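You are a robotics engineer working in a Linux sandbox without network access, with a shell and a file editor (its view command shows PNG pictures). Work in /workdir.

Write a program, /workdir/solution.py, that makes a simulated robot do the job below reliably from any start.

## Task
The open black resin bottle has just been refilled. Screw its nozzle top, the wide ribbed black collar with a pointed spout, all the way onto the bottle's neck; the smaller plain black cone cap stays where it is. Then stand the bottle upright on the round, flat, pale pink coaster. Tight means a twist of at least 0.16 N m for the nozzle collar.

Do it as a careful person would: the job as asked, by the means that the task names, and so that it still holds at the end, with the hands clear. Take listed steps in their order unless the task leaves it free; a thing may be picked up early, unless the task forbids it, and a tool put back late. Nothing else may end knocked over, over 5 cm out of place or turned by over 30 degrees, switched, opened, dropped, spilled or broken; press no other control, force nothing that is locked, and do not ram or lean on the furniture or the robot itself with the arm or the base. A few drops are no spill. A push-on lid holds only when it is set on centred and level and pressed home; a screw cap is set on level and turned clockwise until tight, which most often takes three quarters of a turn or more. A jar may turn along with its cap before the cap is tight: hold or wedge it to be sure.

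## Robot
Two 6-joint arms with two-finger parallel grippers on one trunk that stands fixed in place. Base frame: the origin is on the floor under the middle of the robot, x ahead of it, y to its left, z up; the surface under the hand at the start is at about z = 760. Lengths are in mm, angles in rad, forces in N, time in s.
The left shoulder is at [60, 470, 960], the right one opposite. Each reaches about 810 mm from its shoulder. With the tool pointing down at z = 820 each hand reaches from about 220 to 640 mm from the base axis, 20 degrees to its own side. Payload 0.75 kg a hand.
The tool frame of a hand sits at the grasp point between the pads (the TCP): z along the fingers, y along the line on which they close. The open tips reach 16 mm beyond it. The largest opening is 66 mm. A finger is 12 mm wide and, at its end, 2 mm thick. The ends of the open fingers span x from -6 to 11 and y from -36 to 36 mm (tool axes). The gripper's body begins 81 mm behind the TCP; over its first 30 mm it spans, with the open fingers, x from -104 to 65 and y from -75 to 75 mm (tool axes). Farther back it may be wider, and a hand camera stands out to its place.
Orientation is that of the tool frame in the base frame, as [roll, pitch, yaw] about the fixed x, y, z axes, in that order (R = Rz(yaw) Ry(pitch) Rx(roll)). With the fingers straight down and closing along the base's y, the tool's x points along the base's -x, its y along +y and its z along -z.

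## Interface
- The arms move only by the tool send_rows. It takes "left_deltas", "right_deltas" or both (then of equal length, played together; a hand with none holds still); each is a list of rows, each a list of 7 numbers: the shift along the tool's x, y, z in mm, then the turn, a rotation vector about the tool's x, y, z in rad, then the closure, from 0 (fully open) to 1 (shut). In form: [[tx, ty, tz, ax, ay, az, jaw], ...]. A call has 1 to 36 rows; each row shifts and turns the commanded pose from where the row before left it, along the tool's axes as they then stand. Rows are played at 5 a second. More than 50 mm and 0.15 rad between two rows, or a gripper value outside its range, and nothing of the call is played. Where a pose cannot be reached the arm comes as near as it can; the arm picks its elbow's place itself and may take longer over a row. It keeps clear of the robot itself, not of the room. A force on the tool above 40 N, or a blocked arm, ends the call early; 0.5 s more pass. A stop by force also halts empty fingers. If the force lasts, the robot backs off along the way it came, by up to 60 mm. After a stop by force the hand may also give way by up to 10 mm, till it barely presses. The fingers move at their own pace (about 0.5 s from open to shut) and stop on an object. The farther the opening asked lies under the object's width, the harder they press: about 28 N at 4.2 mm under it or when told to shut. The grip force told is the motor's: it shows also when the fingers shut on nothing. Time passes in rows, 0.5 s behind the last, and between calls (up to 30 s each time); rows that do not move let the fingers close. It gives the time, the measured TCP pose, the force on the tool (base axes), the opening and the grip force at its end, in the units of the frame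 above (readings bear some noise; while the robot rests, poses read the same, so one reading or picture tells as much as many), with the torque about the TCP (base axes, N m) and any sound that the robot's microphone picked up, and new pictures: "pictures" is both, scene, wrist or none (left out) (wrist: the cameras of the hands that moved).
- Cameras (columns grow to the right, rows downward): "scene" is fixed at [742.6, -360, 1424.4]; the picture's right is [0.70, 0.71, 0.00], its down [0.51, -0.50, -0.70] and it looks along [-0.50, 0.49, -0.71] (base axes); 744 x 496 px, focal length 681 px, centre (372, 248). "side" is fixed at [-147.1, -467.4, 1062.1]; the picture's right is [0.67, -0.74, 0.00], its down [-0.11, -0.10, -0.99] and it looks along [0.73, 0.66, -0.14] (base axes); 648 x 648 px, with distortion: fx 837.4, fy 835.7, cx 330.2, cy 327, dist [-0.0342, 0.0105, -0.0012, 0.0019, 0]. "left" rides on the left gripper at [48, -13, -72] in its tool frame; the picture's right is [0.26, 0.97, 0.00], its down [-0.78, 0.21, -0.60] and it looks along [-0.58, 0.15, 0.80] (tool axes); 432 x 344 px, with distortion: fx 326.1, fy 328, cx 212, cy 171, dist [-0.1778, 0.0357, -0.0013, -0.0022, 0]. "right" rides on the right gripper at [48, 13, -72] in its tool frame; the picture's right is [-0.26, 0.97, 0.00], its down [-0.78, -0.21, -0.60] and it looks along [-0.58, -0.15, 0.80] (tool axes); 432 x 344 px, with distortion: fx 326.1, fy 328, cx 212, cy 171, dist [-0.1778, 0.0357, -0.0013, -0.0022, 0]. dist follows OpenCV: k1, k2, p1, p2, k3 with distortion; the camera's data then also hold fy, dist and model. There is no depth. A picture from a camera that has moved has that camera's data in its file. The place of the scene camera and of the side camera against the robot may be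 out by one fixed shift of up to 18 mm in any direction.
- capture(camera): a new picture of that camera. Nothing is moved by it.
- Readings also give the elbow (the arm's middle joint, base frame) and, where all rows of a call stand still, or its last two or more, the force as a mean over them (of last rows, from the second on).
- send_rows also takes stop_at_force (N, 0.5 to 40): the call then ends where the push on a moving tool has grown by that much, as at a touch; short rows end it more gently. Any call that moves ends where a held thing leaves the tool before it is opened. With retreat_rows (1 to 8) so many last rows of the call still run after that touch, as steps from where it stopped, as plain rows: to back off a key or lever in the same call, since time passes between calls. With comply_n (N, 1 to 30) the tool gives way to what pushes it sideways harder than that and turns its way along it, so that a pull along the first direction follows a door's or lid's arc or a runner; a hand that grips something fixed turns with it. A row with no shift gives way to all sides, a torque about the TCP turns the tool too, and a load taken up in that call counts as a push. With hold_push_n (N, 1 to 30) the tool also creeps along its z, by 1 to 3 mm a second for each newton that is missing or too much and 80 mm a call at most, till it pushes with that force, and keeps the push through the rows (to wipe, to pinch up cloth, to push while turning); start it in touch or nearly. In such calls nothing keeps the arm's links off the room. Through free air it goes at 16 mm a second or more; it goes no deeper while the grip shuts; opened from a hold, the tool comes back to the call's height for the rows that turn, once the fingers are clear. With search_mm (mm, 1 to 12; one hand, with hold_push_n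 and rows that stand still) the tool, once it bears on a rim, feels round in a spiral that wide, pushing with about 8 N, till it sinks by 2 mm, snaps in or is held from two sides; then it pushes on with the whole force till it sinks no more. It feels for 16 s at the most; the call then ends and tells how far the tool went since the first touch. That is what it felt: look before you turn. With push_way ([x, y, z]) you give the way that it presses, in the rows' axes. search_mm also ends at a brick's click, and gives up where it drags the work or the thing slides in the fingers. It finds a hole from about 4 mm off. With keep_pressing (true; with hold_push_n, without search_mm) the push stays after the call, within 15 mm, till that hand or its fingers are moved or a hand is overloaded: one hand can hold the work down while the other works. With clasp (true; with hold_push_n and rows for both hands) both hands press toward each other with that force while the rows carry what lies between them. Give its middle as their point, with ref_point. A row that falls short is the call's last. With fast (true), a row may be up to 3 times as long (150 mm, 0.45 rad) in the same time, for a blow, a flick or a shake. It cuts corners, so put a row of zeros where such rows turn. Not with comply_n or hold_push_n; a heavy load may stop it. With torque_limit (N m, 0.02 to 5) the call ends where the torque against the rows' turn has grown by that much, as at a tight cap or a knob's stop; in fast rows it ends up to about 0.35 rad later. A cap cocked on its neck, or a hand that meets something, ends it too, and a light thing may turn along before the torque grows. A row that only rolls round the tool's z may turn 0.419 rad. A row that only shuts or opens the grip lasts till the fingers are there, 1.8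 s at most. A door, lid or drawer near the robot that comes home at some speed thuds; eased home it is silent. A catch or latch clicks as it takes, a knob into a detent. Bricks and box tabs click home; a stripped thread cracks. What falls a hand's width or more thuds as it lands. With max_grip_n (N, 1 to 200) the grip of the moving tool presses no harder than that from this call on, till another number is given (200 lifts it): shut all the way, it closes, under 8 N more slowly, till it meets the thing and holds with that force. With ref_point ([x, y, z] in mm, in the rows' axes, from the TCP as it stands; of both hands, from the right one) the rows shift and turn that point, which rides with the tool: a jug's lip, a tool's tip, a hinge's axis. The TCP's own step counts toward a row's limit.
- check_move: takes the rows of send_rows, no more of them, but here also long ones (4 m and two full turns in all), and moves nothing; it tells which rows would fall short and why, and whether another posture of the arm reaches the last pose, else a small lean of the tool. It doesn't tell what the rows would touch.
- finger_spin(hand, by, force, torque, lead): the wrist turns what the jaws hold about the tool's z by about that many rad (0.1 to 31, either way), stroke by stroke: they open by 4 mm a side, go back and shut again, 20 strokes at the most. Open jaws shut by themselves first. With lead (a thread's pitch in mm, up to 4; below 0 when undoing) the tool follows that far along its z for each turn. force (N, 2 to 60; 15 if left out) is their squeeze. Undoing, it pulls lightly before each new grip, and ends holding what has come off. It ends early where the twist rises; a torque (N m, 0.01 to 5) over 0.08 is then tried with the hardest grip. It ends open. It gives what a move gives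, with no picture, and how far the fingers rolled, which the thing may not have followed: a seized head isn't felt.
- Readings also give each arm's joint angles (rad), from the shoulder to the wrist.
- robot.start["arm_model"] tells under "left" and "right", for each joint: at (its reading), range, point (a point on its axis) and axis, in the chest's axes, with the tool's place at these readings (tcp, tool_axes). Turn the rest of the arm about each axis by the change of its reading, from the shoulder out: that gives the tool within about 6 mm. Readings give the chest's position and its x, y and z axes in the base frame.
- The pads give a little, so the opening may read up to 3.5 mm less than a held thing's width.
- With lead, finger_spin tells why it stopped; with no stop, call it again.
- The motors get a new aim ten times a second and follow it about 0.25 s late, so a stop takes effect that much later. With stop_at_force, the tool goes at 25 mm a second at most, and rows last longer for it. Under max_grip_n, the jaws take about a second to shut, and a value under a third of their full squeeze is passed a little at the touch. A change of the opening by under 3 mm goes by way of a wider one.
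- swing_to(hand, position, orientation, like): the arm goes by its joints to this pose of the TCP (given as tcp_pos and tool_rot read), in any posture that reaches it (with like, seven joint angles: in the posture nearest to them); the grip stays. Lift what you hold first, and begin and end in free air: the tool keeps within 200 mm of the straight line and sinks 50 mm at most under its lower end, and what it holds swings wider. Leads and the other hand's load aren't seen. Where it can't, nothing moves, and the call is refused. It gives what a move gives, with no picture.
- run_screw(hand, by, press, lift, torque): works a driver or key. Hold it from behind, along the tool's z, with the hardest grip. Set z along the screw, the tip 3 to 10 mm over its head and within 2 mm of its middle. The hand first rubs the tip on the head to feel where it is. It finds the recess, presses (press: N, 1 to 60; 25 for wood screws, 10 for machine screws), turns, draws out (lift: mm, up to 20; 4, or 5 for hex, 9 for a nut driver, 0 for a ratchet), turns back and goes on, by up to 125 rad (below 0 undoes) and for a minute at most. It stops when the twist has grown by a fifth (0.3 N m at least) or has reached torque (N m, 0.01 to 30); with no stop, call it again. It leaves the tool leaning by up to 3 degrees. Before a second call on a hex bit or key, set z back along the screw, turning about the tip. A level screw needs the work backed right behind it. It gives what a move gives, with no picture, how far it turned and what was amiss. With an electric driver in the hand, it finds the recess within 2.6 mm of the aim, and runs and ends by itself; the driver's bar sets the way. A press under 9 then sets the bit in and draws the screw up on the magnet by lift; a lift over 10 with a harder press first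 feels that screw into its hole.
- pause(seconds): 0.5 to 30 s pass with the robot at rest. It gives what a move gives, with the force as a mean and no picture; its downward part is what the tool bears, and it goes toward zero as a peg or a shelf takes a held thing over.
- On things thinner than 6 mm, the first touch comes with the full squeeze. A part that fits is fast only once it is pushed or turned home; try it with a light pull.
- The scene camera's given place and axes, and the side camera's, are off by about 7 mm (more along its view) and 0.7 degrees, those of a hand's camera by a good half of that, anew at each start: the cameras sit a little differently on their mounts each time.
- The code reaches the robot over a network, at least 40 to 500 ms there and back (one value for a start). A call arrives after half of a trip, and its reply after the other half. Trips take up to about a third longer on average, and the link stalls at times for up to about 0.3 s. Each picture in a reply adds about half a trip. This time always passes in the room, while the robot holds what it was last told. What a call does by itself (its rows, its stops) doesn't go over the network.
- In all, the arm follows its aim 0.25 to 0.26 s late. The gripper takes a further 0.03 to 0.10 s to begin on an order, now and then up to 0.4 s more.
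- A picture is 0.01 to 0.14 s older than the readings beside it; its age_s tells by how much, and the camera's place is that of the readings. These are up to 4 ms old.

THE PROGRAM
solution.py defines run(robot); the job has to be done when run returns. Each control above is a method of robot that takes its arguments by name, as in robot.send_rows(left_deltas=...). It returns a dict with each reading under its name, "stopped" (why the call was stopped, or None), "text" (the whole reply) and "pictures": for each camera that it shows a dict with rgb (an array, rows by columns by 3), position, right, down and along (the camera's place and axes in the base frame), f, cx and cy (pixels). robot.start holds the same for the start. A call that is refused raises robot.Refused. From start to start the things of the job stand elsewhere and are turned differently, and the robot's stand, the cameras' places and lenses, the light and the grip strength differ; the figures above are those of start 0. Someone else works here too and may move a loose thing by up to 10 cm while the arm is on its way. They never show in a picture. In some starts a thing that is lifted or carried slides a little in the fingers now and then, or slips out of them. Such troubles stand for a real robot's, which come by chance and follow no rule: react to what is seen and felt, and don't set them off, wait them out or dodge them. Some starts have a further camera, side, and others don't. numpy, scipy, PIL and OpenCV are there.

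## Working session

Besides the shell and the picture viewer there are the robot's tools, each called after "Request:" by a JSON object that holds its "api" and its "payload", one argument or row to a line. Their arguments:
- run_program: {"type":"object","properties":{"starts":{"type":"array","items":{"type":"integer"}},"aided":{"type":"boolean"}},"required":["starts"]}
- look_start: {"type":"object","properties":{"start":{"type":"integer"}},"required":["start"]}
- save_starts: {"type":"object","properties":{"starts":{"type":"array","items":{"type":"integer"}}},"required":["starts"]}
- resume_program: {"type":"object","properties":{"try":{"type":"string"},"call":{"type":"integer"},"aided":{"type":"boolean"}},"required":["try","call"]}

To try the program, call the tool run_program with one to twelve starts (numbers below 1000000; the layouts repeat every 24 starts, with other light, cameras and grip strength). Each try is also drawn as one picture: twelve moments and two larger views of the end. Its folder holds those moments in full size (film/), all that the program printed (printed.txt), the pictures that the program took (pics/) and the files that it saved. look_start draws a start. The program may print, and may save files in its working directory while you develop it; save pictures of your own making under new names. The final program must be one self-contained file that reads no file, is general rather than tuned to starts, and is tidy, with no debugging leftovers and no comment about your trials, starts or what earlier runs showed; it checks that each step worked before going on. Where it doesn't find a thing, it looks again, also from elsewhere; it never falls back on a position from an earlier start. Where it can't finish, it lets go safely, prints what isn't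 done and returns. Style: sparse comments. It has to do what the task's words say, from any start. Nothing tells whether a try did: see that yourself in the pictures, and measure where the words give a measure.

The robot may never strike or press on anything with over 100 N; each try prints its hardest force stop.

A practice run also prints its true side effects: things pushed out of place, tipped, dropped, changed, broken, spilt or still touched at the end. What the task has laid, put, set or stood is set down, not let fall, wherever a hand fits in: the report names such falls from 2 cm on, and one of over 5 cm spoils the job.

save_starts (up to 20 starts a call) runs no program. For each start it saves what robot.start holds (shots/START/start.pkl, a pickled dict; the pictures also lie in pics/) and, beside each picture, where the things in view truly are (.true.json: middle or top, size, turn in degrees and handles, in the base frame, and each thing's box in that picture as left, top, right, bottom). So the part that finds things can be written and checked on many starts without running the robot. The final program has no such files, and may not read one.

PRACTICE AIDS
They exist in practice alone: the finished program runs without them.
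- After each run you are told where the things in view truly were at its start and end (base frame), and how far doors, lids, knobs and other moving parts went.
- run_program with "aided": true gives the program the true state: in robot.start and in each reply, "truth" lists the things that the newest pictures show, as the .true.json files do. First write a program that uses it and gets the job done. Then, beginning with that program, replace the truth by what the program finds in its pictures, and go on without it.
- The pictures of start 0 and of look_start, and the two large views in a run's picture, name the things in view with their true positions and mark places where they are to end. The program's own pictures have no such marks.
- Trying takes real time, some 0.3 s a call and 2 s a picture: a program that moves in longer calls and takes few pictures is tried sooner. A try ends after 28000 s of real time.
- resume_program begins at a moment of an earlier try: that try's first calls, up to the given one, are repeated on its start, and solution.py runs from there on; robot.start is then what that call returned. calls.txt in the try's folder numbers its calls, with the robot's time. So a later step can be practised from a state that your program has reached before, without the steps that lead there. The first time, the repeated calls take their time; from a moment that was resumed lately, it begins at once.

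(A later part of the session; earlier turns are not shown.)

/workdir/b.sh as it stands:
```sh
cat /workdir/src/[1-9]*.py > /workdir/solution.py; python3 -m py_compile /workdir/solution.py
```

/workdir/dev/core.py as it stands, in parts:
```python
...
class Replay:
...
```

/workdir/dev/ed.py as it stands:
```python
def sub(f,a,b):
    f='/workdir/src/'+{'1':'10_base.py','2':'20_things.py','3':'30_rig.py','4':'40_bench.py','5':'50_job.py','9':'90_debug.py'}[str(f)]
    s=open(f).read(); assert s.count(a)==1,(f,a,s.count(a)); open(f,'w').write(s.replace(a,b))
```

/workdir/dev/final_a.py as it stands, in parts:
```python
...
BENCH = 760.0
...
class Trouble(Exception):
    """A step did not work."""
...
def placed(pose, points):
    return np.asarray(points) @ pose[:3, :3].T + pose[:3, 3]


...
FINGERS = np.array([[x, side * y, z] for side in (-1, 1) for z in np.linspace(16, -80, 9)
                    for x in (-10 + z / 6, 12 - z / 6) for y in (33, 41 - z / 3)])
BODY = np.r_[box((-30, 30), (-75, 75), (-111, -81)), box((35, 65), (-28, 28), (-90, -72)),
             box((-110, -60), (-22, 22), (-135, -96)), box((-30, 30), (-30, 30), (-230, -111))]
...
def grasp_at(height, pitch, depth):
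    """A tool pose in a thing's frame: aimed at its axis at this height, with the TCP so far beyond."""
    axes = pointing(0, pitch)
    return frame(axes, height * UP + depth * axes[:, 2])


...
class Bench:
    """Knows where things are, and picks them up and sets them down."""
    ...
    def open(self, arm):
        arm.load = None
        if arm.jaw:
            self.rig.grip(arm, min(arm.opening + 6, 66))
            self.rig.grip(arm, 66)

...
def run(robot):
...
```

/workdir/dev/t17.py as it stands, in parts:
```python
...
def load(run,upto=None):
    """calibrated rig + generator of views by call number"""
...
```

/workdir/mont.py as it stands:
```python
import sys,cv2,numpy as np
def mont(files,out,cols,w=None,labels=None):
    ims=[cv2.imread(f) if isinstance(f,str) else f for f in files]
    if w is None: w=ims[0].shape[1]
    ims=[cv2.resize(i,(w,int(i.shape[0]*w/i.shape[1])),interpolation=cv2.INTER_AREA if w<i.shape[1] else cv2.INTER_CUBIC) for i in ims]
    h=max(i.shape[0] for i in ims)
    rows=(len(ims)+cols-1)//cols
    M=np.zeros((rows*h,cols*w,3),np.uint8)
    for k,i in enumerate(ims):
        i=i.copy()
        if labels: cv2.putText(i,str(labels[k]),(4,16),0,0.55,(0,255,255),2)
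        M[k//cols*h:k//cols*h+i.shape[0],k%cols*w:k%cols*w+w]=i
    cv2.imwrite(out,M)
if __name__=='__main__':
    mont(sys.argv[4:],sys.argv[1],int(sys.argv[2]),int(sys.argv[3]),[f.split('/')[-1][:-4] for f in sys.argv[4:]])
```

```bash
cd /workdir && for s in 316481 447716 683302; do echo == $s; grep -E "TROUBLE|transfer|stopped|REFUSED|TIGHT|seat|off centre|heard|choose|measure|free|closed" runs/029_start$s/debug.txt | grep -v "closed bottle \[\|choose closed" | cut -c1-200 | head -32; done
```

```text
== 316481
#18 free places [ 464. -128.  499. -177.  415. -164.  450. -213.  531. -228.]
#18 transfer nozzle top [ inf  inf  inf 1.36 3.63 2.37  inf  inf  inf  inf  inf  inf  inf  inf] 4 2.9023316755681767 ('right', array([ 0.34,  0.  , -0.94]), array([ 464., -128.,  760.]), array([0., 0.
#18 choose nozzle top 15 (np.float64(0.3724927774143041), array([ 0.65,  0.71,  1.24,  0.27,  0.89, -0.77]))
#33 closed nozzle top 27.8 26.7
#40 measure nozzle top [ 2.36  2.33 -0.66  1.99  2.34  1.34  2.16] change [ 0.17 -0.11 -0.57 -0.69  0.27  0.23] [499.71 -73.43 777.67] [ 0.42 -0.02]
#40 choose nozzle top 24 (np.float64(0.3850532683369772), array([ 0.65,  0.5 ,  1.64,  0.22,  0.66, -0.58]))
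#46 measure nozzle top [ 2.26  2.23 -1.15  1.31  2.22  0.69  1.99] change [-0.13 -0.24 -0.27 -0.02  0.19 -0.01] [ 467.58 -124.88  780.42] [-0.69 -0.38]
#60 choose bottle 13 (np.float64(0.016247229528832192), array([ 1.03,  0.64,  2.05, -0.02, -0.98,  0.02]))
#75 closed bottle 38.9 26.7
#79 measure bottle [ 1.77  1.75  0.54  0.94  1.75 -0.34 -1.04] change [ 0.11  0.43  0.27  0.02 -0.22 -0.15] [365.7  -43.36 759.83] [0.01 0.26]
#79 choose nozzle top 35 (np.float64(0.0912638376940333), array([0.7 , 0.72, 1.17, 0.03, 1.22, 0.66]))
#93 closed nozzle top 27.0 26.9
#96 measure nozzle top [0.64 0.61 0.6  0.61 0.6  0.6  0.6 ] change [ 0.74 -0.3  -0.97 -0.22 -1.07 -0.01] [ 461.61 -127.37  787.84] [-1.32 -0.33]
#100 measure nozzle top [0.65 0.62 0.27 0.62 0.62 0.62 0.26] change [-0.3   0.15  0.01  0.08  0.18  0.  ] [397.39 -69.   882.99] [-3.92 -5.27]
#104 seat [0.78 0.11 0.97] [0.02 1.3 ] [ 0.46 -7.77 -0.41  2.64  4.49 -1.39]
  #131 send_rows 248.1 {'stopped': 'stopped in row 32 (right hand): the torque grew by the amount asked; the commanded pose is now the measured one'}
#134 TIGHT after 1.51 turns [0.17 0.33 0.33] [0.04, 0.01, 0.0, 0.07, 0.02, 0.03]
#149 track closed bottle 1.7805723720418274 (array([362.76, -44.91, 760.  ]), array([0., 0., 1.]), array([0.  , 0.  , 0.  , 0.  , 0.92, 0.03, 0.92, 0.  ]))
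#149 off centre 202.6415640621123
#156 track closed bottle 2.3235388570899254 (array([362.81, -45.07, 760.  ]), array([-0.,  0.,  1.]), array([0.56, 0.07, 0.83, 0.03, 0.86, 0.05, 0.37, 0.  ]))
#161 track closed bottle 1.6256002449660685 (array([362.88, -45.01, 760.  ]), array([0., 0., 1.]), array([0.17, 0.02, 0.65, 0.03, 0.73, 0.  , 0.18, 0.  ]))
#164 closed closed bottle 37.4 26.8
#206 track closed bottle 1.879329917621057 (array([402.67, 154.91, 766.  ]), array([0., 0., 1.]), array([0.26, 0.  , 0.  , 0.  , 0.86, 0.06, 0.95, 0.03]))
#206 off centre 2.9125226680620697
== 447716
#18 free places [ 432. -156.  377. -181.  426. -216.  371. -241.  492. -161.]
#18 transfer nozzle top [ inf 2.24  inf 1.47  inf 2.09  inf  inf  inf  inf  inf  inf  inf  inf] 4 2.567895187628801 ('right', array([ 0.34,  0.  , -0.94]), array([ 432., -156.,  760.]), array([0., 0.,
#18 choose nozzle top 15 (np.float64(0.5784001948250062), array([ 0.67,  0.59,  1.47,  0.27,  1.11, -1.69]))
#33 closed nozzle top 26.8 30.1
#39 measure nozzle top [ 1.83  1.84 -0.66  1.78  1.76  1.47  0.7 ] change [-0.79 -0.75 -1.48 -0.1   0.31  0.04] [ 401.8  -116.61  775.71] [-0.02  0.35]
#39 choose nozzle top 34 (np.float64(0.0718333997905643), array([ 0.71,  0.38,  1.85,  0.  ,  0.57, -0.24]))
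#45 measure nozzle top [ 1.95  1.93 -1.11  1.46  1.92 -0.09  1.46] change [ 0.68  1.56  0.71 -0.59 -0.28  0.21] [ 432.02 -153.56  778.07] [-0.07 -1.06]
#57 choose bottle 13 (np.float64(0.002749381799882236), array([ 1.06,  0.65,  2.02,  0.  , -0.95, -0.03]))
#71 closed bottle 38.8 23.8
#75 measure bottle [ 1.99  1.92  0.45  0.53  1.94 -0.66 -1.35] change [ 0.08  0.17 -0.07 -0.05  0.06  0.31] [354.17 -51.72 759.91] [-0.08 -0.11]
#75 choose nozzle top 34 (np.float64(0.18315410701449963), array([ 0.75,  0.58,  1.44, -0.12,  1.13, -0.64]))
#88 closed nozzle top 26.8 30.0
#90 measure nozzle top [0.66 0.64 0.25 0.64 0.64 0.53 0.41] change [-0.52  0.49 -0.17  0.79  2.12 -0.02] [ 427.03 -154.96  785.69] [-0.1   2.22]
#94 measure nozzle top [0.67 0.64 0.42 0.65 0.65 0.65 0.65] change [ 1.13 -0.24 -0.1   0.5  -1.37  0.  ] [383.24 -78.33 882.73] [-4.79 -4.3 ]
#97 seat [-0.12  0.07  0.64] [0.56 0.88] [ 3.   -5.16  1.07 -3.93  5.26  0.98]
  #123 send_rows 258.1 {'stopped': 'stopped in row 33 (right hand): the torque grew by the amount asked; the commanded pose is now the measured one'}
#126 TIGHT after 1.52 turns [0.28 0.42 0.42] [0.07, -0.04, -0.03, 0.07, 0.04, -0.04]
#141 track closed bottle 1.8433592792050577 (array([349.66, -52.11, 760.  ]), array([-0., -0.,  1.]), array([0.  , 0.  , 0.02, 0.  , 0.99, 0.  , 0.91, 0.04]))
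#141 off centre 221.8990399529915
#148 track closed bottle 2.2320051919446193 (array([349.68, -51.9 , 760.  ]), array([-0.,  0.,  1.]), array([0.58, 0.11, 0.84, 0.02, 0.54, 0.01, 0.63, 0.04]))
#153 track closed bottle 1.8998027437219598 (array([350.  , -51.72, 760.  ]), array([ 0., -0.,  1.]), array([0.19, 0.02, 0.67, 0.02, 0.39, 0.01, 0.74, 0.  ]))
#156 closed closed bottle 37.8 23.8
#196 track closed bottle 2.0916346545698037 (array([368.52, 168.08, 766.  ]), array([ 0., -0.,  1.]), array([0.24, 0.01, 0.  , 0.  , 0.97, 0.  , 0.91, 0.  ]))
#196 off centre 2.0133420829801016
== 683302
#18 free places [ 465. -165.  406. -176.  446. -222.  515. -199.  348. -159.]
#18 transfer nozzle top [ inf 2.27  inf 1.58  inf 2.23  inf  inf  inf  inf  inf  inf  inf  inf] 4 2.6114773107903826 ('right', array([ 0.34,  0.  , -0.94]), array([ 465., -165.,  760.]), array([0., 0.
#18 choose nozzle top 13 (np.float64(0.6607628009287414), array([ 0.58,  0.64,  1.37,  0.39,  1.07, -1.55]))
#32 closed nozzle top 27.8 33.1
#39 measure nozzle top [ 1.48  1.41 -0.44  1.45  1.43  0.48  0.57] change [-0.76 -0.33 -0.66 -0.83  0.36  0.28] [ 447.31 -119.59  777.46] [0.78 0.78]
#39 TROUBLE the right hand has no way to the nozzle top's place
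#39 free places [ 465. -165.  406. -176.  524. -176.  446. -222.  348. -159.]
#39 free places [ 465. -165.  406. -176.  524. -176.  446. -222.  348. -159.]
#56 free places [ 465. -165.  406. -176.  446. -222.  515. -199.  348. -159.]
#56 transfer nozzle top [ inf 2.25  inf 1.59  inf 2.23  inf  inf  inf  inf  inf  inf  inf  inf] 4 2.6212596614653565 ('right', array([ 0.34,  0.  , -0.94]), array([ 465., -165.,  760.]), array([0., 0.
#56 choose nozzle top 13 (np.float64(0.6707163103222324), array([ 0.58,  0.64,  1.38,  0.39,  1.07, -1.55]))
#71 closed nozzle top 27.8 33.3
#77 measure nozzle top [1.47 1.43 0.23 1.35 1.44 0.37 0.7 ] change [-0.88 -0.58 -0.71 -0.17  0.38  0.04] [ 446.43 -119.49  776.34] [0.33 0.66]
#77 choose nozzle top 29 (np.float64(0.017511871130747137), array([ 0.65,  0.42,  1.77, -0.  ,  0.57,  0.01]))
#83 measure nozzle top [ 1.74  1.71 -0.04  1.71  1.61  1.16 -0.47] change [-0.81  0.49  0.68 -0.02 -0.47 -0.02] [ 466.74 -163.91  776.07] [-0.68 -0.57]
#96 choose bottle 11 (np.float64(0.008468686316001568), array([ 0.97,  0.69,  1.93,  0.01, -0.91,  0.  ]))
#110 closed bottle 39.4 26.3
#114 measure bottle [ 2.17  2.15  0.18  1.98  2.16 -0.71 -1.6 ] change [ 0.08  0.26 -0.03 -0.1   0.02  0.5 ] [412.59 -45.81 759.92] [-0.26 -0.21]
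#114 choose nozzle top 35 (np.float64(0.055982764283011806), array([ 0.64,  0.64,  1.33,  0.  ,  1.15, -0.52]))
#128 closed nozzle top 27.8 32.7
#131 measure nozzle top [0.73 0.7  0.7  0.7  0.69 0.71 0.17] change [ 0.77 -0.72 -0.64 -0.58 -0.19 -0.01] [ 464.59 -166.93  788.01] [ 0.35 -0.79]
#135 measure nozzle top [0.69 0.67 0.32 0.65 0.66 0.62 0.12] change [-0.14  0.5   4.46  0.42  1.64 -0.01] [440.58 -73.52 879.79] [-3.31 -6.33]
#138 seat [ 0.56  0.36 -1.7 ] [-0.39  0.36] [ 0.19 -4.56  5.89  5.26  2.36 -1.44]
  #165 send_rows 350.1 {'stopped': 'stopped in row 32 (right hand): the torque grew by the amount asked; the commanded pose is now the measured one'}
#168 TIGHT after 1.51 turns [0.25 0.29 0.33] [0.07, 0.01, 0.08, 0.04, 0.02, 0.04]
#183 track closed bottle 1.5703470158245643 (array([407.98, -48.11, 760.  ]), array([0., 0., 1.]), array([0.  , 0.  , 0.  , 0.  , 0.82, 0.04, 0.83, 0.  ]))
#183 off centre 201.99679239630134
#190 track closed bottle 2.5648284860213497 (array([408.  , -48.28, 760.  ]), array([-0., -0.,  1.]), array([0.54, 0.08, 0.81, 0.02, 0.79, 0.05, 0.75, 0.01]))
#195 track closed bottle 1.7731853398026551 (array([408.17, -48.04, 760.  ]), array([-0., -0.,  1.]), array([0.14, 0.01, 0.68, 0.02, 0.57, 0.05, 0.58, 0.01]))
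#198 closed closed bottle 37.9 25.9
#239 track closed bottle 1.345949333434616 (array([346.12, 146.22, 766.  ]), array([ 0., -0.,  1.]), array([0.  , 0.  , 0.  , 0.  , 0.86, 0.03, 0.58, 0.02]))
#239 off centre 3.527839835971373
```

```bash
cd /workdir && cat dev/t22.py; cat dev/core.py | head -50
```

```text
from core import *
import core,resource,time,cProfile,pstats
core.dbg=lambda *a:None
R=Replay(sys.argv[1]);print('after load',resource.getrusage(0).ru_maxrss/1000)
t=time.process_time()
pr=cProfile.Profile();pr.enable()
try: run(R)
except R.End as e: print('end',e)
pr.disable()
print(resource.getrusage(0).ru_maxrss/1000,time.process_time()-t)
pstats.Stats(pr).sort_stats('cumtime').print_stats(32)
import glob,pickle,sys
exec(''.join(open(f).read() for f in sorted(glob.glob('/workdir/src/[1-8]*.py'))))
def dbg(*a): print(*a)
np.set_printoptions(precision=2,suppress=True,linewidth=200)
sys.path.insert(0,'/workdir')
from mont import mont
class Replay:
    class Refused(Exception): pass
    class End(BaseException): pass
    def __init__(s,d,upto=None):
        s.log=pickle.load(open(glob.glob(f'/workdir/runs/{d}'+('' if d[-1]=='/' else '*'))[0]+'/log.pkl','rb'))[:upto];s.start=s.log[0][2];s.k=0
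    def __getattr__(s,name):
        def call(**k):
            s.k+=1
            if s.k>=len(s.log) or s.log[s.k][0]!=name or k.get('camera')!=s.log[s.k][1].get('camera'): raise s.End(f'{s.k} {name}')
            r=s.log[s.k][2]
            if 'refused' in r: raise s.Refused(r['refused'])
            return r
        return call
```

```bash
cd /workdir/dev && cat > t23.py <<'E'
from core import *
import core
core.dbg=lambda *a:None
R=Replay('029_start683302/',80)
_c=Bench.choose
def choose(self,arm,shape,place,grasp):
    print(R.k,shape.name,'held' if arm.load else 'free','fingers %.1f body %.1f'%tuple(placed(place@grasp,p)[:,2].min()-BENCH for p in (FINGERS,BODY)))
    return _c(self,arm,shape,place,grasp)
Bench.choose=choose
try: run(R)
except R.End as e: print('end',e)
E
python3 t23.py
```

```text
18 nozzle top free fingers 2.2 body 65.9
39 nozzle top held fingers -1.5 body 61.8
Letting go, as the right hand has no way to the nozzle top's place.
56 nozzle top free fingers 2.2 body 65.9
77 nozzle top held fingers -0.2 body 63.1
end 80 capture
```

```bash
cd /workdir/dev && python3 - <<'E'
from ed import sub
sub(4, "body < 3 or fingers < -1:", "body < 3 or fingers < (-6 if arm.load else -1):")
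sub(4, "grasp_at(12, 70, -9)", "grasp_at(14, 70, -9)")
E
cd .. && sh b.sh; python3 -c "
import random; random.seed(5); x=[random.randrange(1000,1000000) for _ in range(40)]; print([(v,v%24) for v in x])"; df -h /workdir | tail -1
```

```text
[(654159, 15), (268853, 5), (778820, 20), (376951, 7), (834820, 4), (724985, 17), (989230, 22), (883388, 20), (776839, 7), (684704, 8), (968127, 15), (556787, 11), (31414, 22), (882168, 0), (489240, 0), (814651, 19), (990181, 13), (262150, 22), (681499, 19), (55372, 4), (945662, 14), (165470, 14), (119705, 17), (390853, 13), (492854, 14), (911631, 15), (259550, 14), (400253, 5), (571174, 22), (107927, 23), (602820, 12), (262442, 2), (14751, 15), (767701, 13), (228257, 17), (428977, 1), (294058, 10), (191920, 16), (961857, 9), (910596, 12)]
/dev/vda        252G  9.2G   72G  12% /
```

Request:
{"api": "run_program", "payload": {
  "starts": [555569,210020,870022,391232,64805,777011]
}}

```text
start 555569: the program ran to its end; ended at 339 s after 199 calls; force stops 0; side effects: none; picture: runs/030_start555569/film.png
truly, at the start (base frame, mm): resin bottle middle [367.0, -40.0, 811.0], turned 162.0 degrees; resin coaster middle [406.0, 157.0, 763.0], turned -91.0 degrees; nozzle collar middle [500.0, -70.0, 794.0], turned -90.0 degrees; flower earring middle [592.0, 82.0, 769.0], turned -90.0 degrees; round silicone mould middle [590.0, 100.0, 765.0], turned -90.0 degrees; flower earring middle [595.0, 118.0, 769.0], turned -90.0 degrees; agate palette middle [597.0, 181.0, 763.0], turned -90.0 degrees; pointed cap middle [670.0, -65.0, 784.0], turned -90.0 degrees; tweezers middle [670.0, 322.0, 764.0], turned 7.0 degrees; tweezer leaf middle [661.0, 326.0, 764.0], turned to -0.0 degrees (shut 0.0,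 open 5.0)
truly, at the end (base frame, mm): resin bottle middle [404.0, 158.0, 817.0], turned 173.0 degrees; resin coaster middle [406.0, 157.0, 763.0], turned -91.0 degrees; nozzle collar middle [404.0, 158.0, 888.0], turned 32.0 degrees; torch button middle [622.0, -285.0, 773.0], slid to -0.0 (shut 0.0, open 2.0); agate palette middle [597.0, 181.0, 763.0], turned -90.0 degrees; flower earring middle [595.0, 118.0, 769.0], turned -90.0 degrees; round silicone mould middle [590.0, 100.0, 765.0], turned -90.0 degrees; flower earring middle [592.0, 82.0, 769.0], turned -90.0 degrees; tweezer leaf middle [661.0, 326.0, 764.0], turned to -0.0 degrees (shut 0.0, open 5.0); tweezers middle [670.0, 322.0, 764.0], turned 7.0 degrees; curing torch middle [670.0, -285.0, 773.0], turned 0.0 degrees; flower dish middle [655.0, 395.0, 767.0], turned -90.0 degrees
truly, parts that move: tweezer leaf turns from 0 (shut) to 5 (open) degrees: -0 at the start, -0 to -0 on the way, -0 at the end; torch button slides from 0 (shut) to 2 (open) mm: -0 at the start, -0 to -0 on the way, -0 at the end; heat gun switch slides from 0 (shut) to 10 (open) mm: -0 at the start, -0 to -0 on the way, -0 at the end; pink flower case lid turns from 0 (shut) to 125 (open) degrees: -0 at the start, -0 to -0 on the way, -0 at the end
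#98 seat [ 0.18 -0.3   0.05]
#128 TIGHT after 1.52 turns [0.26 0.4  0.07]
#143 off centre 201.98852265677905
#199 off centre 2.5678505985687856
The nozzle top is tight and the bottle stands on the coaster.
calls 199 real 491 cpu 86

start 210020: the program ran to its end; ended at 434 s after 203 calls; force stops 0; side effects: none; picture: runs/030_start210020/film.png
truly, at the start (base frame, mm): resin bottle middle [353.0, -54.0, 811.0], turned -133.0 degrees; resin coaster middle [369.0, 167.0, 763.0], turned -109.0 degrees; agate palette middle [496.0, 132.0, 763.0], turned -90.0 degrees; flower earring middle [494.0, 68.0, 769.0], turned -90.0 degrees; nozzle collar middle [400.0, -120.0, 794.0], turned -90.0 degrees; round silicone mould middle [489.0, 50.0, 765.0], turned -90.0 degrees; flower earring middle [491.0, 32.0, 769.0], turned -90.0 degrees; tweezers middle [570.0, 272.0, 764.0], turned 7.0 degrees; tweezer leaf middle [561.0, 276.0, 764.0], turned to -0.0 degrees (shut 0.0, open 5.0); flower dish middle [555.0, 345.0, 767.0], turned -90.0 degrees; pointed cap middle [570.0, -115.0, 784.0], turned -90.0 degrees; finished ring middle [565.0, -207.0, 765.0], turned -70.0 degrees; trinket dish middle [565.0, -225.0, 767.0], turned -90.0 degrees; finished ring middle [565.0, -242.0, 765.0], turned -10.0 degrees; torch button middle [522.0, -335.0, 773.0], slid to -0.0 (shut 0.0, open 2.0); curing torch middle [570.0, -335.0, 773.0], turned 0.0 degrees
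truly, at the end (base frame, mm): resin bottle middle [366.0, 168.0, 817.0], turned -118.0 degrees; resin coaster middle [369.0, 167.0, 763.0], turned -109.0 degrees; nozzle collar middle [366.0, 168.0, 888.0], turned -105.0 degrees; torch button middle [522.0, -335.0, 773.0], slid to -0.0 (shut 0.0, open 2.0); agate palette middle [496.0, 132.0, 763.0], turned -90.0 degrees; flower dish middle [555.0, 345.0, 767.0], turned -90.0 degrees; tweezer leaf middle [561.0, 276.0, 764.0], turned to -0.0 degrees (shut 0.0, open 5.0); tweezers middle [570.0, 272.0, 764.0], turned 7.0 degrees; curing torch middle [570.0, -335.0, 773.0], turned 0.0 degrees; finished ring middle [565.0, -242.0, 765.0], turned -10.0 degrees; trinket dish middle [565.0, -225.0, 767.0], turned -90.0 degrees; finished ring middle [565.0, -207.0, 765.0], turned -70.0 degrees; pink flower case lid middle [549.0, 455.0, 775.0], turned to -0.0 degrees (shut 0.0, open 125.0); pink flower case middle [550.0, 455.0, 767.0], turned -90.0 degrees; flower earring middle [494.0, 68.0, 769.0], turned -90.0 degrees; round silicone mould middle [489.0, 50.0, 765.0], turned -90.0 degrees
truly, parts that move: tweezer leaf turns from 0 (shut) to 5 (open) degrees: -0 at the start, -0 to -0 on the way, -0 at the end; torch button slides from 0 (shut) to 2 (open) mm: -0 at the start, -0 to -0 on the way, -0 at the end; pink flower case lid turns from 0 (shut) to 125 (open) degrees: -0 at the start, -0 to -0 on the way, -0 at the end; heat gun switch slides from 0 (shut) to 10 (open) mm: -0 at the start, -0 to -0 on the way, -0 at the end; white flower case lid turns from 0 (shut) to 125 (open) degrees: -0 at the start, -0 to -0 on the way, -0 at the end
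#99 seat [-0.    0.39  0.02]
#131 TIGHT after 1.51 turns [0.2  0.45 0.61]
#146 off centre 224.98907338416072
#203 off centre 3.7957812772390516
The nozzle top is tight and the bottle stands on the coaster.
calls 203 real 583 cpu 102

start 870022: the program ran to its end; ended at 431 s after 246 calls; force stops 0; side effects: none; picture: runs/030_start870022/film.png
truly, at the start (base frame, mm): resin bottle middle [415.0, -46.0, 811.0], turned -122.0 degrees; resin coaster middle [351.0, 145.0, 763.0], turned 50.0 degrees; nozzle collar middle [450.0, -120.0, 794.0], turned -90.0 degrees; flower earring middle [522.0, 68.0, 769.0], turned -90.0 degrees; round silicone mould middle [517.0, 50.0, 765.0], turned -90.0 degrees; flower earring middle [519.0, 32.0, 769.0], turned -90.0 degrees; agate palette middle [524.0, 131.0, 763.0], turned -90.0 degrees; pointed cap middle [620.0, -115.0, 784.0], turned -90.0 degrees; finished ring middle [615.0, -207.0, 765.0], turned -70.0 degrees; tweezers middle [620.0, 272.0, 764.0], turned 7.0 degrees; tweezer leaf middle [611.0, 276.0, 764.0], turned to -0.0 degrees (shut 0.0, open 5.0); torch button middle [572.0, -335.0, 773.0], slid to -0.0 (shut 0.0, open 2.0); trinket dish middle [615.0, -225.0, 767.0], turned -90.0 degrees; finished ring middle [614.0, -242.0, 765.0], turned -10.0 degrees; flower dish middle [605.0, 345.0, 767.0], turned -90.0 degrees; curing torch middle [620.0, -335.0, 773.0], turned 0.0 degrees
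truly, at the end (base frame, mm): resin bottle middle [350.0, 145.0, 817.0], turned -115.0 degrees; resin coaster middle [351.0, 145.0, 763.0], turned 50.0 degrees; nozzle collar middle [350.0, 145.0, 888.0], turned -73.0 degrees; torch button middle [572.0, -335.0, 773.0], slid to -0.0 (shut 0.0, open 2.0); agate palette middle [524.0, 131.0, 763.0], turned -90.0 degrees; flower dish middle [605.0, 345.0, 767.0], turned -90.0 degrees; tweezer leaf middle [611.0, 276.0, 764.0], turned to -0.0 degrees (shut 0.0, open 5.0); curing torch middle [620.0, -335.0, 773.0], turned 0.0 degrees; tweezers middle [620.0, 272.0, 764.0], turned 7.0 degrees; finished ring middle [614.0, -242.0, 765.0], turned -10.0 degrees; flower earring middle [522.0, 68.0, 769.0], turned -90.0 degrees; trinket dish middle [615.0, -225.0, 767.0], turned -90.0 degrees; finished ring middle [615.0, -207.0, 765.0], turned -70.0 degrees; pink flower case lid middle [599.0, 455.0, 775.0], turned to -0.0 degrees (shut 0.0, open 125.0); round silicone mould middle [517.0, 50.0, 765.0], turned -90.0 degrees; pink flower case middle [600.0, 455.0, 767.0], turned -90.0 degrees
truly, parts that move: tweezer leaf turns from 0 (shut) to 5 (open) degrees: -0 at the start, -0 to -0 on the way, -0 at the end; torch button slides from 0 (shut) to 2 (open) mm: -0 at the start, -0 to -0 on the way, -0 at the end; pink flower case lid turns from 0 (shut) to 125 (open) degrees: -0 at the start, -0 to -0 on the way, -0 at the end; heat gun switch slides from 0 (shut) to 10 (open) mm: -0 at the start, -0 to -0 on the way, -0 at the end
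#98 seat [ 1.18 -0.28  0.57]
#127 TIGHT after 1.52 turns [0.23 0.32 0.39]
#142 off centre 202.69783633496658
Letting go, as the closed bottle slipped out of the left hand.
#204 off centre 76.30090346917616
#246 off centre 0.9571628049751033
The nozzle top is tight and the bottle stands on the coaster.
calls 246 real 614 cpu 103

start 391232: the program ran to its end; ended at 452 s after 274 calls; force stops 0; side effects: none; picture: runs/030_start391232/film.png
truly, at the start (base frame, mm): resin bottle middle [354.0, 49.0, 811.0], turned 70.0 degrees; resin coaster middle [513.0, 230.0, 763.0], turned -45.0 degrees; nozzle collar middle [500.0, -70.0, 794.0], turned -90.0 degrees; flower earring middle [621.0, 82.0, 769.0], turned -90.0 degrees; pointed cap middle [670.0, -65.0, 784.0], turned -90.0 degrees; round silicone mould middle [619.0, 100.0, 765.0], turned -90.0 degrees; agate palette middle [626.0, 182.0, 763.0], turned -90.0 degrees; finished ring middle [665.0, -157.0, 765.0], turned -70.0 degrees; flower earring middle [624.0, 118.0, 769.0], turned -90.0 degrees; trinket dish middle [665.0, -175.0, 767.0], turned -90.0 degrees; finished ring middle [665.0, -192.0, 765.0], turned -10.0 degrees; torch button middle [622.0, -285.0, 773.0], slid to -0.0 (shut 0.0, open 2.0); tweezers middle [670.0, 322.0, 764.0], turned 7.0 degrees; tweezer leaf middle [661.0, 326.0, 764.0], turned to -0.0 degrees (shut 0.0, open 5.0); flower dish middle [655.0, 395.0, 767.0], turned -90.0 degrees
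truly, at the end (base frame, mm): resin bottle middle [513.0, 229.0, 817.0], turned 81.0 degrees; resin coaster middle [513.0, 230.0, 763.0], turned -45.0 degrees; nozzle collar middle [513.0, 229.0, 888.0], turned 16.0 degrees; torch button middle [622.0, -285.0, 773.0], slid to -0.0 (shut 0.0, open 2.0); agate palette middle [626.0, 182.0, 763.0], turned -90.0 degrees; tweezer leaf middle [661.0, 326.0, 764.0], turned to -0.0 degrees (shut 0.0, open 5.0); tweezers middle [670.0, 322.0, 764.0], turned 7.0 degrees
truly, parts that move: torch button slides from 0 (shut) to 2 (open) mm: -0 at the start, -0 to -0 on the way, -0 at the end; tweezer leaf turns from 0 (shut) to 5 (open) degrees: -0 at the start, -0 to -0 on the way, -0 at the end; heat gun switch slides from 0 (shut) to 10 (open) mm: -0 at the start, -0 to -0 on the way, -0 at the end; pink flower case lid turns from 0 (shut) to 125 (open) degrees: -0 at the start, -0 to -0 on the way, -0 at the end; white flower case lid turns from 0 (shut) to 125 (open) degrees: -0 at the start, -0 to -0 on the way, -0 at the end
#161 seat [ 0.23 -0.11  0.61]
#191 TIGHT after 1.50 turns [0.26 0.29 0.3 ]
#206 off centre 388.2945245444789
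#274 off centre 1.0219720046481768
The nozzle top is tight and the bottle stands on the coaster.
calls 274 real 705 cpu 138

start 64805: the program ran to its end; ended at 500 s after 280 calls; force stops 0; side effects: none; picture: runs/030_start64805/film.png
truly, at the start (base frame, mm): resin bottle middle [495.0, 65.0, 811.0], turned -63.0 degrees; resin coaster middle [405.0, 242.0, 763.0], turned 62.0 degrees; nozzle collar middle [450.0, -20.0, 794.0], turned -90.0 degrees; pointed cap middle [620.0, -15.0, 784.0], turned -90.0 degrees; finished ring middle [615.0, -107.0, 765.0], turned -70.0 degrees; torch button middle [572.0, -235.0, 773.0], slid to -0.0 (shut 0.0, open 2.0); trinket dish middle [615.0, -125.0, 767.0], turned -90.0 degrees; finished ring middle [615.0, -142.0, 765.0], turned -10.0 degrees; flower earring middle [560.0, 132.0, 769.0], turned -90.0 degrees; round silicone mould middle [558.0, 150.0, 765.0], turned -90.0 degrees; flower earring middle [563.0, 168.0, 769.0], turned -90.0 degrees; curing torch middle [620.0, -235.0, 773.0], turned 0.0 degrees; agate palette middle [565.0, 232.0, 763.0], turned -90.0 degrees; mixing cup middle [720.0, -85.0, 780.0], turned -90.0 degrees
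truly, at the end (base frame, mm): resin bottle middle [404.0, 242.0, 817.0], turned -55.0 degrees; resin coaster middle [405.0, 242.0, 763.0], turned 62.0 degrees; nozzle collar middle [404.0, 242.0, 888.0], turned 13.0 degrees; torch button middle [572.0, -235.0, 773.0], slid to -0.0 (shut 0.0, open 2.0); agate palette middle [565.0, 232.0, 763.0], turned -90.0 degrees; flower earring middle [563.0, 168.0, 769.0], turned -90.0 degrees; round silicone mould middle [558.0, 150.0, 765.0], turned -90.0 degrees; flower earring middle [560.0, 132.0, 769.0], turned -90.0 degrees; curing torch middle [620.0, -235.0, 773.0], turned 0.0 degrees; tweezers middle [620.0, 372.0, 764.0], turned 7.0 degrees; tweezer leaf middle [611.0, 376.0, 764.0], turned to -0.0 degrees (shut 0.0, open 5.0); flower dish middle [605.0, 445.0, 767.0], turned -90.0 degrees; finished ring middle [615.0, -142.0, 765.0], turned -10.0 degrees; trinket dish middle [615.0, -125.0, 767.0], turned -90.0 degrees; finished ring middle [615.0, -107.0, 765.0], turned -70.0 degrees
truly, parts that move: torch button slides from 0 (shut) to 2 (open) mm: -0 at the start, -0 to -0 on the way, -0 at the end; tweezer leaf turns from 0 (shut) to 5 (open) degrees: -0 at the start, -0 to -0 on the way, -0 at the end; heat gun switch slides from 0 (shut) to 10 (open) mm: -0 at the start, -0 to -0 on the way, -0 at the end; pink flower case lid turns from 0 (shut) to 125 (open) degrees: -0 at the start, -0 to -0 on the way, -0 at the end
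#161 seat [0.51 0.29 0.8 ]
#195 TIGHT after 1.50 turns [0.23 0.38 0.52]
#210 off centre 342.5117430634185
#280 off centre 1.2828357888521924
The nozzle top is tight and the bottle stands on the coaster.
calls 280 real 697 cpu 118

start 777011: the program ran to its end; ended at 342 s after 211 calls; force stops 0; side effects: none; picture: runs/030_start777011/film.png
truly, at the start (base frame, mm): resin bottle middle [474.0, -221.0, 811.0], turned -52.0 degrees; resin coaster middle [374.0, -161.0, 763.0], turned 148.0 degrees; pointed cap middle [428.0, -520.0, 784.0], turned -135.0 degrees; nozzle collar middle [304.0, -403.0, 794.0], turned -135.0 degrees; finished ring middle [359.0, -581.0, 765.0], turned -115.0 degrees; flower earring middle [489.0, -373.0, 769.0], turned -135.0 degrees; trinket dish middle [346.0, -594.0, 767.0], turned -135.0 degrees; finished ring middle [334.0, -606.0, 765.0], turned -55.0 degrees; round silicone mould middle [500.0, -359.0, 765.0], turned -135.0 degrees; mixing cup middle [449.0, -640.0, 780.0], turned -135.0 degrees; flower earring middle [516.0, -349.0, 769.0], turned -135.0 degrees; mixing cup middle [431.0, -700.0, 780.0], turned -135.0 degrees; curing torch middle [272.0, -675.0, 773.0], turned -45.0 degrees; agate palette middle [562.0, -306.0, 763.0], turned -135.0 degrees
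truly, at the end (base frame, mm): resin bottle middle [372.0, -162.0, 817.0], turned -39.0 degrees; resin coaster middle [374.0, -160.0, 763.0], turned 148.0 degrees; nozzle collar middle [372.0, -162.0, 888.0], turned -15.0 degrees; flower earring middle [489.0, -373.0, 769.0], turned -135.0 degrees; round silicone mould middle [500.0, -359.0, 765.0], turned -135.0 degrees; flower earring middle [516.0, -349.0, 769.0], turned -135.0 degrees; pointed cap middle [428.0, -520.0, 784.0], turned -135.0 degrees; agate palette middle [562.0, -306.0, 763.0], turned -135.0 degrees; finished ring middle [359.0, -581.0, 765.0], turned -115.0 degrees; trinket dish middle [346.0, -594.0, 767.0], turned -135.0 degrees; finished ring middle [334.0, -606.0, 765.0], turned -55.0 degrees; mixing cup middle [449.0, -640.0, 780.0], turned -135.0 degrees
truly, parts that move: tweezer leaf turns from 0 (shut) to 5 (open) degrees: -0 at the start, -0 to -0 on the way, -0 at the end; pink flower case lid turns from 0 (shut) to 125 (open) degrees: -0 at the start, -0 to -0 on the way, -0 at the end; white flower case lid turns from 0 (shut) to 125 (open) degrees: -0 at the start, -0 to -0 on the way, -0 at the end
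#112 seat [ 0.54 -0.59  0.82]
#145 TIGHT after 1.51 turns [0.15 0.28 0.36]
#160 off centre 91.88486468033791
#211 off centre 2.0734618376828995
The nozzle top is tight and the bottle stands on the coaster.
calls 211 real 540 cpu 89
```

```bash
cd /workdir && grep -E "screw |TIGHT" runs/030_start555569/debug.txt | cut -c1-170 | tail -9; grep -H -E "heard|REFUSED|TROUBLE" runs/030_*/debug.txt | cut -c1-200; grep -E "^ *#(17[0-9]|18[0-9]|19[0-9]|20[0-4]) " runs/030_start870022/debug.txt | cut -c1-200; python3 - <<'E'
import pickle
L=pickle.load(open('/workdir/runs/030_start555569/log.pkl','rb'))
for k in range(124,131):
    r=L[k][2]; print(k,L[k][0],r['clock'],r['right_torque'],r['left_torque'],r['right_joint angles'][-1],r['right_opening'],r['right_gripper_force'],r['left_opening'],r['left_gripper_force'],r['right_contact_force'],r['left_contact_force'],r['left_tool_rot'])
E
```

```text
#120    screw -2.63 0.04 0.0 65.7 [  0.71   2.35 108.82] [-1.31 14.84 -3.24 -1.26  3.53 -4.68]
#122    screw -2.58 0.13 0.07 27.7 [  1.44   1.86 108.61] [-0.74 15.5  -3.36  0.95  1.28 -3.71]
#123    screw -2.53 0.11 0.0 27.7 [  1.43   1.68 108.62] [-0.59 15.24 -3.05  0.83  0.33 -6.59]
#124    screw -2.48 0.1 -0.01 27.7 [  1.57   1.69 108.51] [-0.37 15.05 -2.83  0.9  -0.16 -4.42]
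#125    screw 1.39 -0.33 0.16 27.7 [ -1.84  -0.93 106.22] [0. 0. 0. 0. 0. 0.]
#126    screw 1.40 0.3 -0.18 27.7 [ -1.83  -0.82 106.2 ] [ -0.13  -0.4    0.7   -0.04  -0.86 -47.1 ]
#127    screw 1.44 0.44 -0.28 27.7 [ -1.48  -1.12 106.28] [  0.79  -0.65   1.08  -0.17  -2.14 -56.35]
#128    screw 1.51 0.11 -0.15 27.7 [ -0.33  -1.15 106.25] [  3.38  -1.19   1.63  -1.03  -1.78 -31.49]
#128 TIGHT after 1.52 turns [0.26 0.4  0.07] [0.05, 0.04, 0.04, 0.01, 0.04, 0.04]
runs/030_start870022/debug.txt:#188 TROUBLE the closed bottle slipped out of the left hand
#170 measure closed bottle [ 1.56  1.54  0.36  1.56 -1.21 -0.87 -1.23] change [-0.39  0.21 -0.19  0.11  0.25 -0.11] [390.05  15.17 778.34] [-0.08 -0.25]
#170 track coaster 1.3333333333333335 (array([351.22, 145.9 , 760.  ]), array([ 0., -0.,  1.]), array([0.  , 0.  , 0.12, 0.  , 0.85, 0.  , 0.43, 0.07]))
#170 choose closed bottle 25 (np.float64(0.05110690017807813), array([ 0.84,  0.27,  2.55,  0.  , -0.77,  0.02]))
#170 carry 0 853.51370492826
#176 measure closed bottle [-0.53 -0.18  1.78 -1.18 -0.76 -1.25 -0.8 ] change [19.98 -0.37 10.82  0.09  0.67 -0.12] [371.7   77.76 760.44] [-0.32 -0.02]
#176 track coaster 0.65 (array([351.25, 145.75, 760.  ]), array([-0., -0.,  1.]), array([0.  , 0.  , 0.07, 0.02, 0.57, 0.  , 0.37, 0.33]))
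#177    lift -4.538393051906496 [ 0.95 37.26 -1.81 -6.19 -1.18  8.49]
#182 measure closed bottle [ 0.79  1.6   1.62 -0.8  -0.58 -1.12 -0.94] change [10.   -0.73  6.05  0.36 -1.12 -0.64] [373.78  75.46 768.09] [-0.85  1.76]
#182 track coaster 0.7666666666666667 (array([351.22, 145.77, 760.  ]), array([ 0., -0.,  1.]), array([0.  , 0.  , 0.08, 0.03, 0.63, 0.  , 0.42, 0.33]))
#183    lift -2.546079447500688 [ 2.44 33.47 -1.3  12.02  0.83 -7.06]
#188 TROUBLE the closed bottle slipped out of the left hand
#200 track coaster 1.9 (array([350.57, 145.94, 760.  ]), array([0., 0., 1.]), array([0.67, 0.  , 0.  , 0.  , 1.  , 0.  , 0.47, 0.23]))
#200 track closed bottle 1.0746846219332868 (array([376.9 ,  74.25, 760.  ]), array([ 0., -0.,  1.]), array([0.  , 0.  , 0.  , 0.  , 0.68, 0.05, 0.56, 0.03]))
#204 track closed bottle 1.0476135175937753 (array([376.99,  74.19, 760.  ]), array([ 0., -0.,  1.]), array([0.  , 0.  , 0.  , 0.  , 0.67, 0.06, 0.56, 0.03]))
#204 track coaster 1.9 (array([350.64, 145.8 , 760.  ]), array([ 0., -0.,  1.]), array([0.67, 0.  , 0.  , 0.  , 1.  , 0.  , 0.45, 0.22]))
#204 off centre 76.30090346917616
#204 transfer closed bottle [0.52 0.65 0.92 1.04 1.32 1.44] 7 1.4099878508481782 ('left', array([ 0.88,  0.  , -0.47]), array([350.64, 145.8 , 766.  ]), array([ 0., -0.,  1.]))
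#204 choose closed bottle 21 (np.float64(0.010662674171064115), array([ 0.89,  0.4 ,  2.29,  0.01, -0.63,  0.01]))
124 send_rows 218.7 [0.32, -0.2, 0.1] [-0.08, -0.08, -0.01] -2.482 27.7 26.2 38.9 25.7 [-5.9, -9.0, 0.5] [0.0, 0.4, 4.4] [-3.007, 1.436, 2.231]
125 send_rows 226.2 [-0.31, 0.12, -0.33] [-0.03, -0.17, 0.16] 1.395 27.7 25.7 38.9 25.7 [5.7, 8.7, 3.5] [-0.9, -0.4, -1.7] [-2.997, 1.435, 2.234]
126 send_rows 227.1 [-0.29, 0.31, 0.3] [-0.26, -0.11, -0.18] 1.398 27.7 26.1 38.9 26.3 [9.4, 11.4, 5.5] [-0.3, 0.2, -1.3] [-2.992, 1.435, 2.239]
127 send_rows 227.9 [-0.32, 0.34, 0.44] [-0.18, -0.1, -0.28] 1.438 27.7 26.3 38.9 26.7 [11.5, 13.7, 5.7] [-0.3, 0.2, -1.6] [-2.996, 1.435, 2.232]
128 send_rows 229.0 [-0.22, 0.14, 0.11] [-0.17, -0.21, -0.15] 1.513 27.7 26.2 38.3 24.8 [3.2, 5.2, 4.1] [0.9, 0.1, -2.4] [-2.995, 1.435, 2.234]
129 send_rows 230.8 [-0.28, 0.16, 0.0] [-0.09, -0.15, -0.09] 1.518 33.7 0.0 38.3 24.8 [1.4, 2.8, 0.2] [0.1, 0.5, -1.9] [-2.992, 1.434, 2.237]
130 send_rows 232.2 [-0.31, 0.19, 0.04] [-0.12, -0.11, -0.06] 1.522 65.7 0.1 38.3 24.6 [4.4, 6.8, 2.1] [0.1, -1.3, -0.9] [-2.992, 1.434, 2.237]
```

```bash
cd /workdir/dev && python3 - <<'E'
from ed import sub
sub(4, '''and stands it there."""
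        for _ in range(16):
''', '''and stands it there."""
        gripped_at = arm.grasp[2, 3]
        for _ in range(16):
''')
sub(4, '''            if height < self.HOVER - 6:
''', '''            if arm.grasp[2, 3] > gripped_at + 15:
                raise Trouble(f"the {arm.load.name} has slid in the {arm.name} hand")
            if height < self.HOVER - 6:
''')
E
cd .. && sh b.sh
```

```text
(no output)
```

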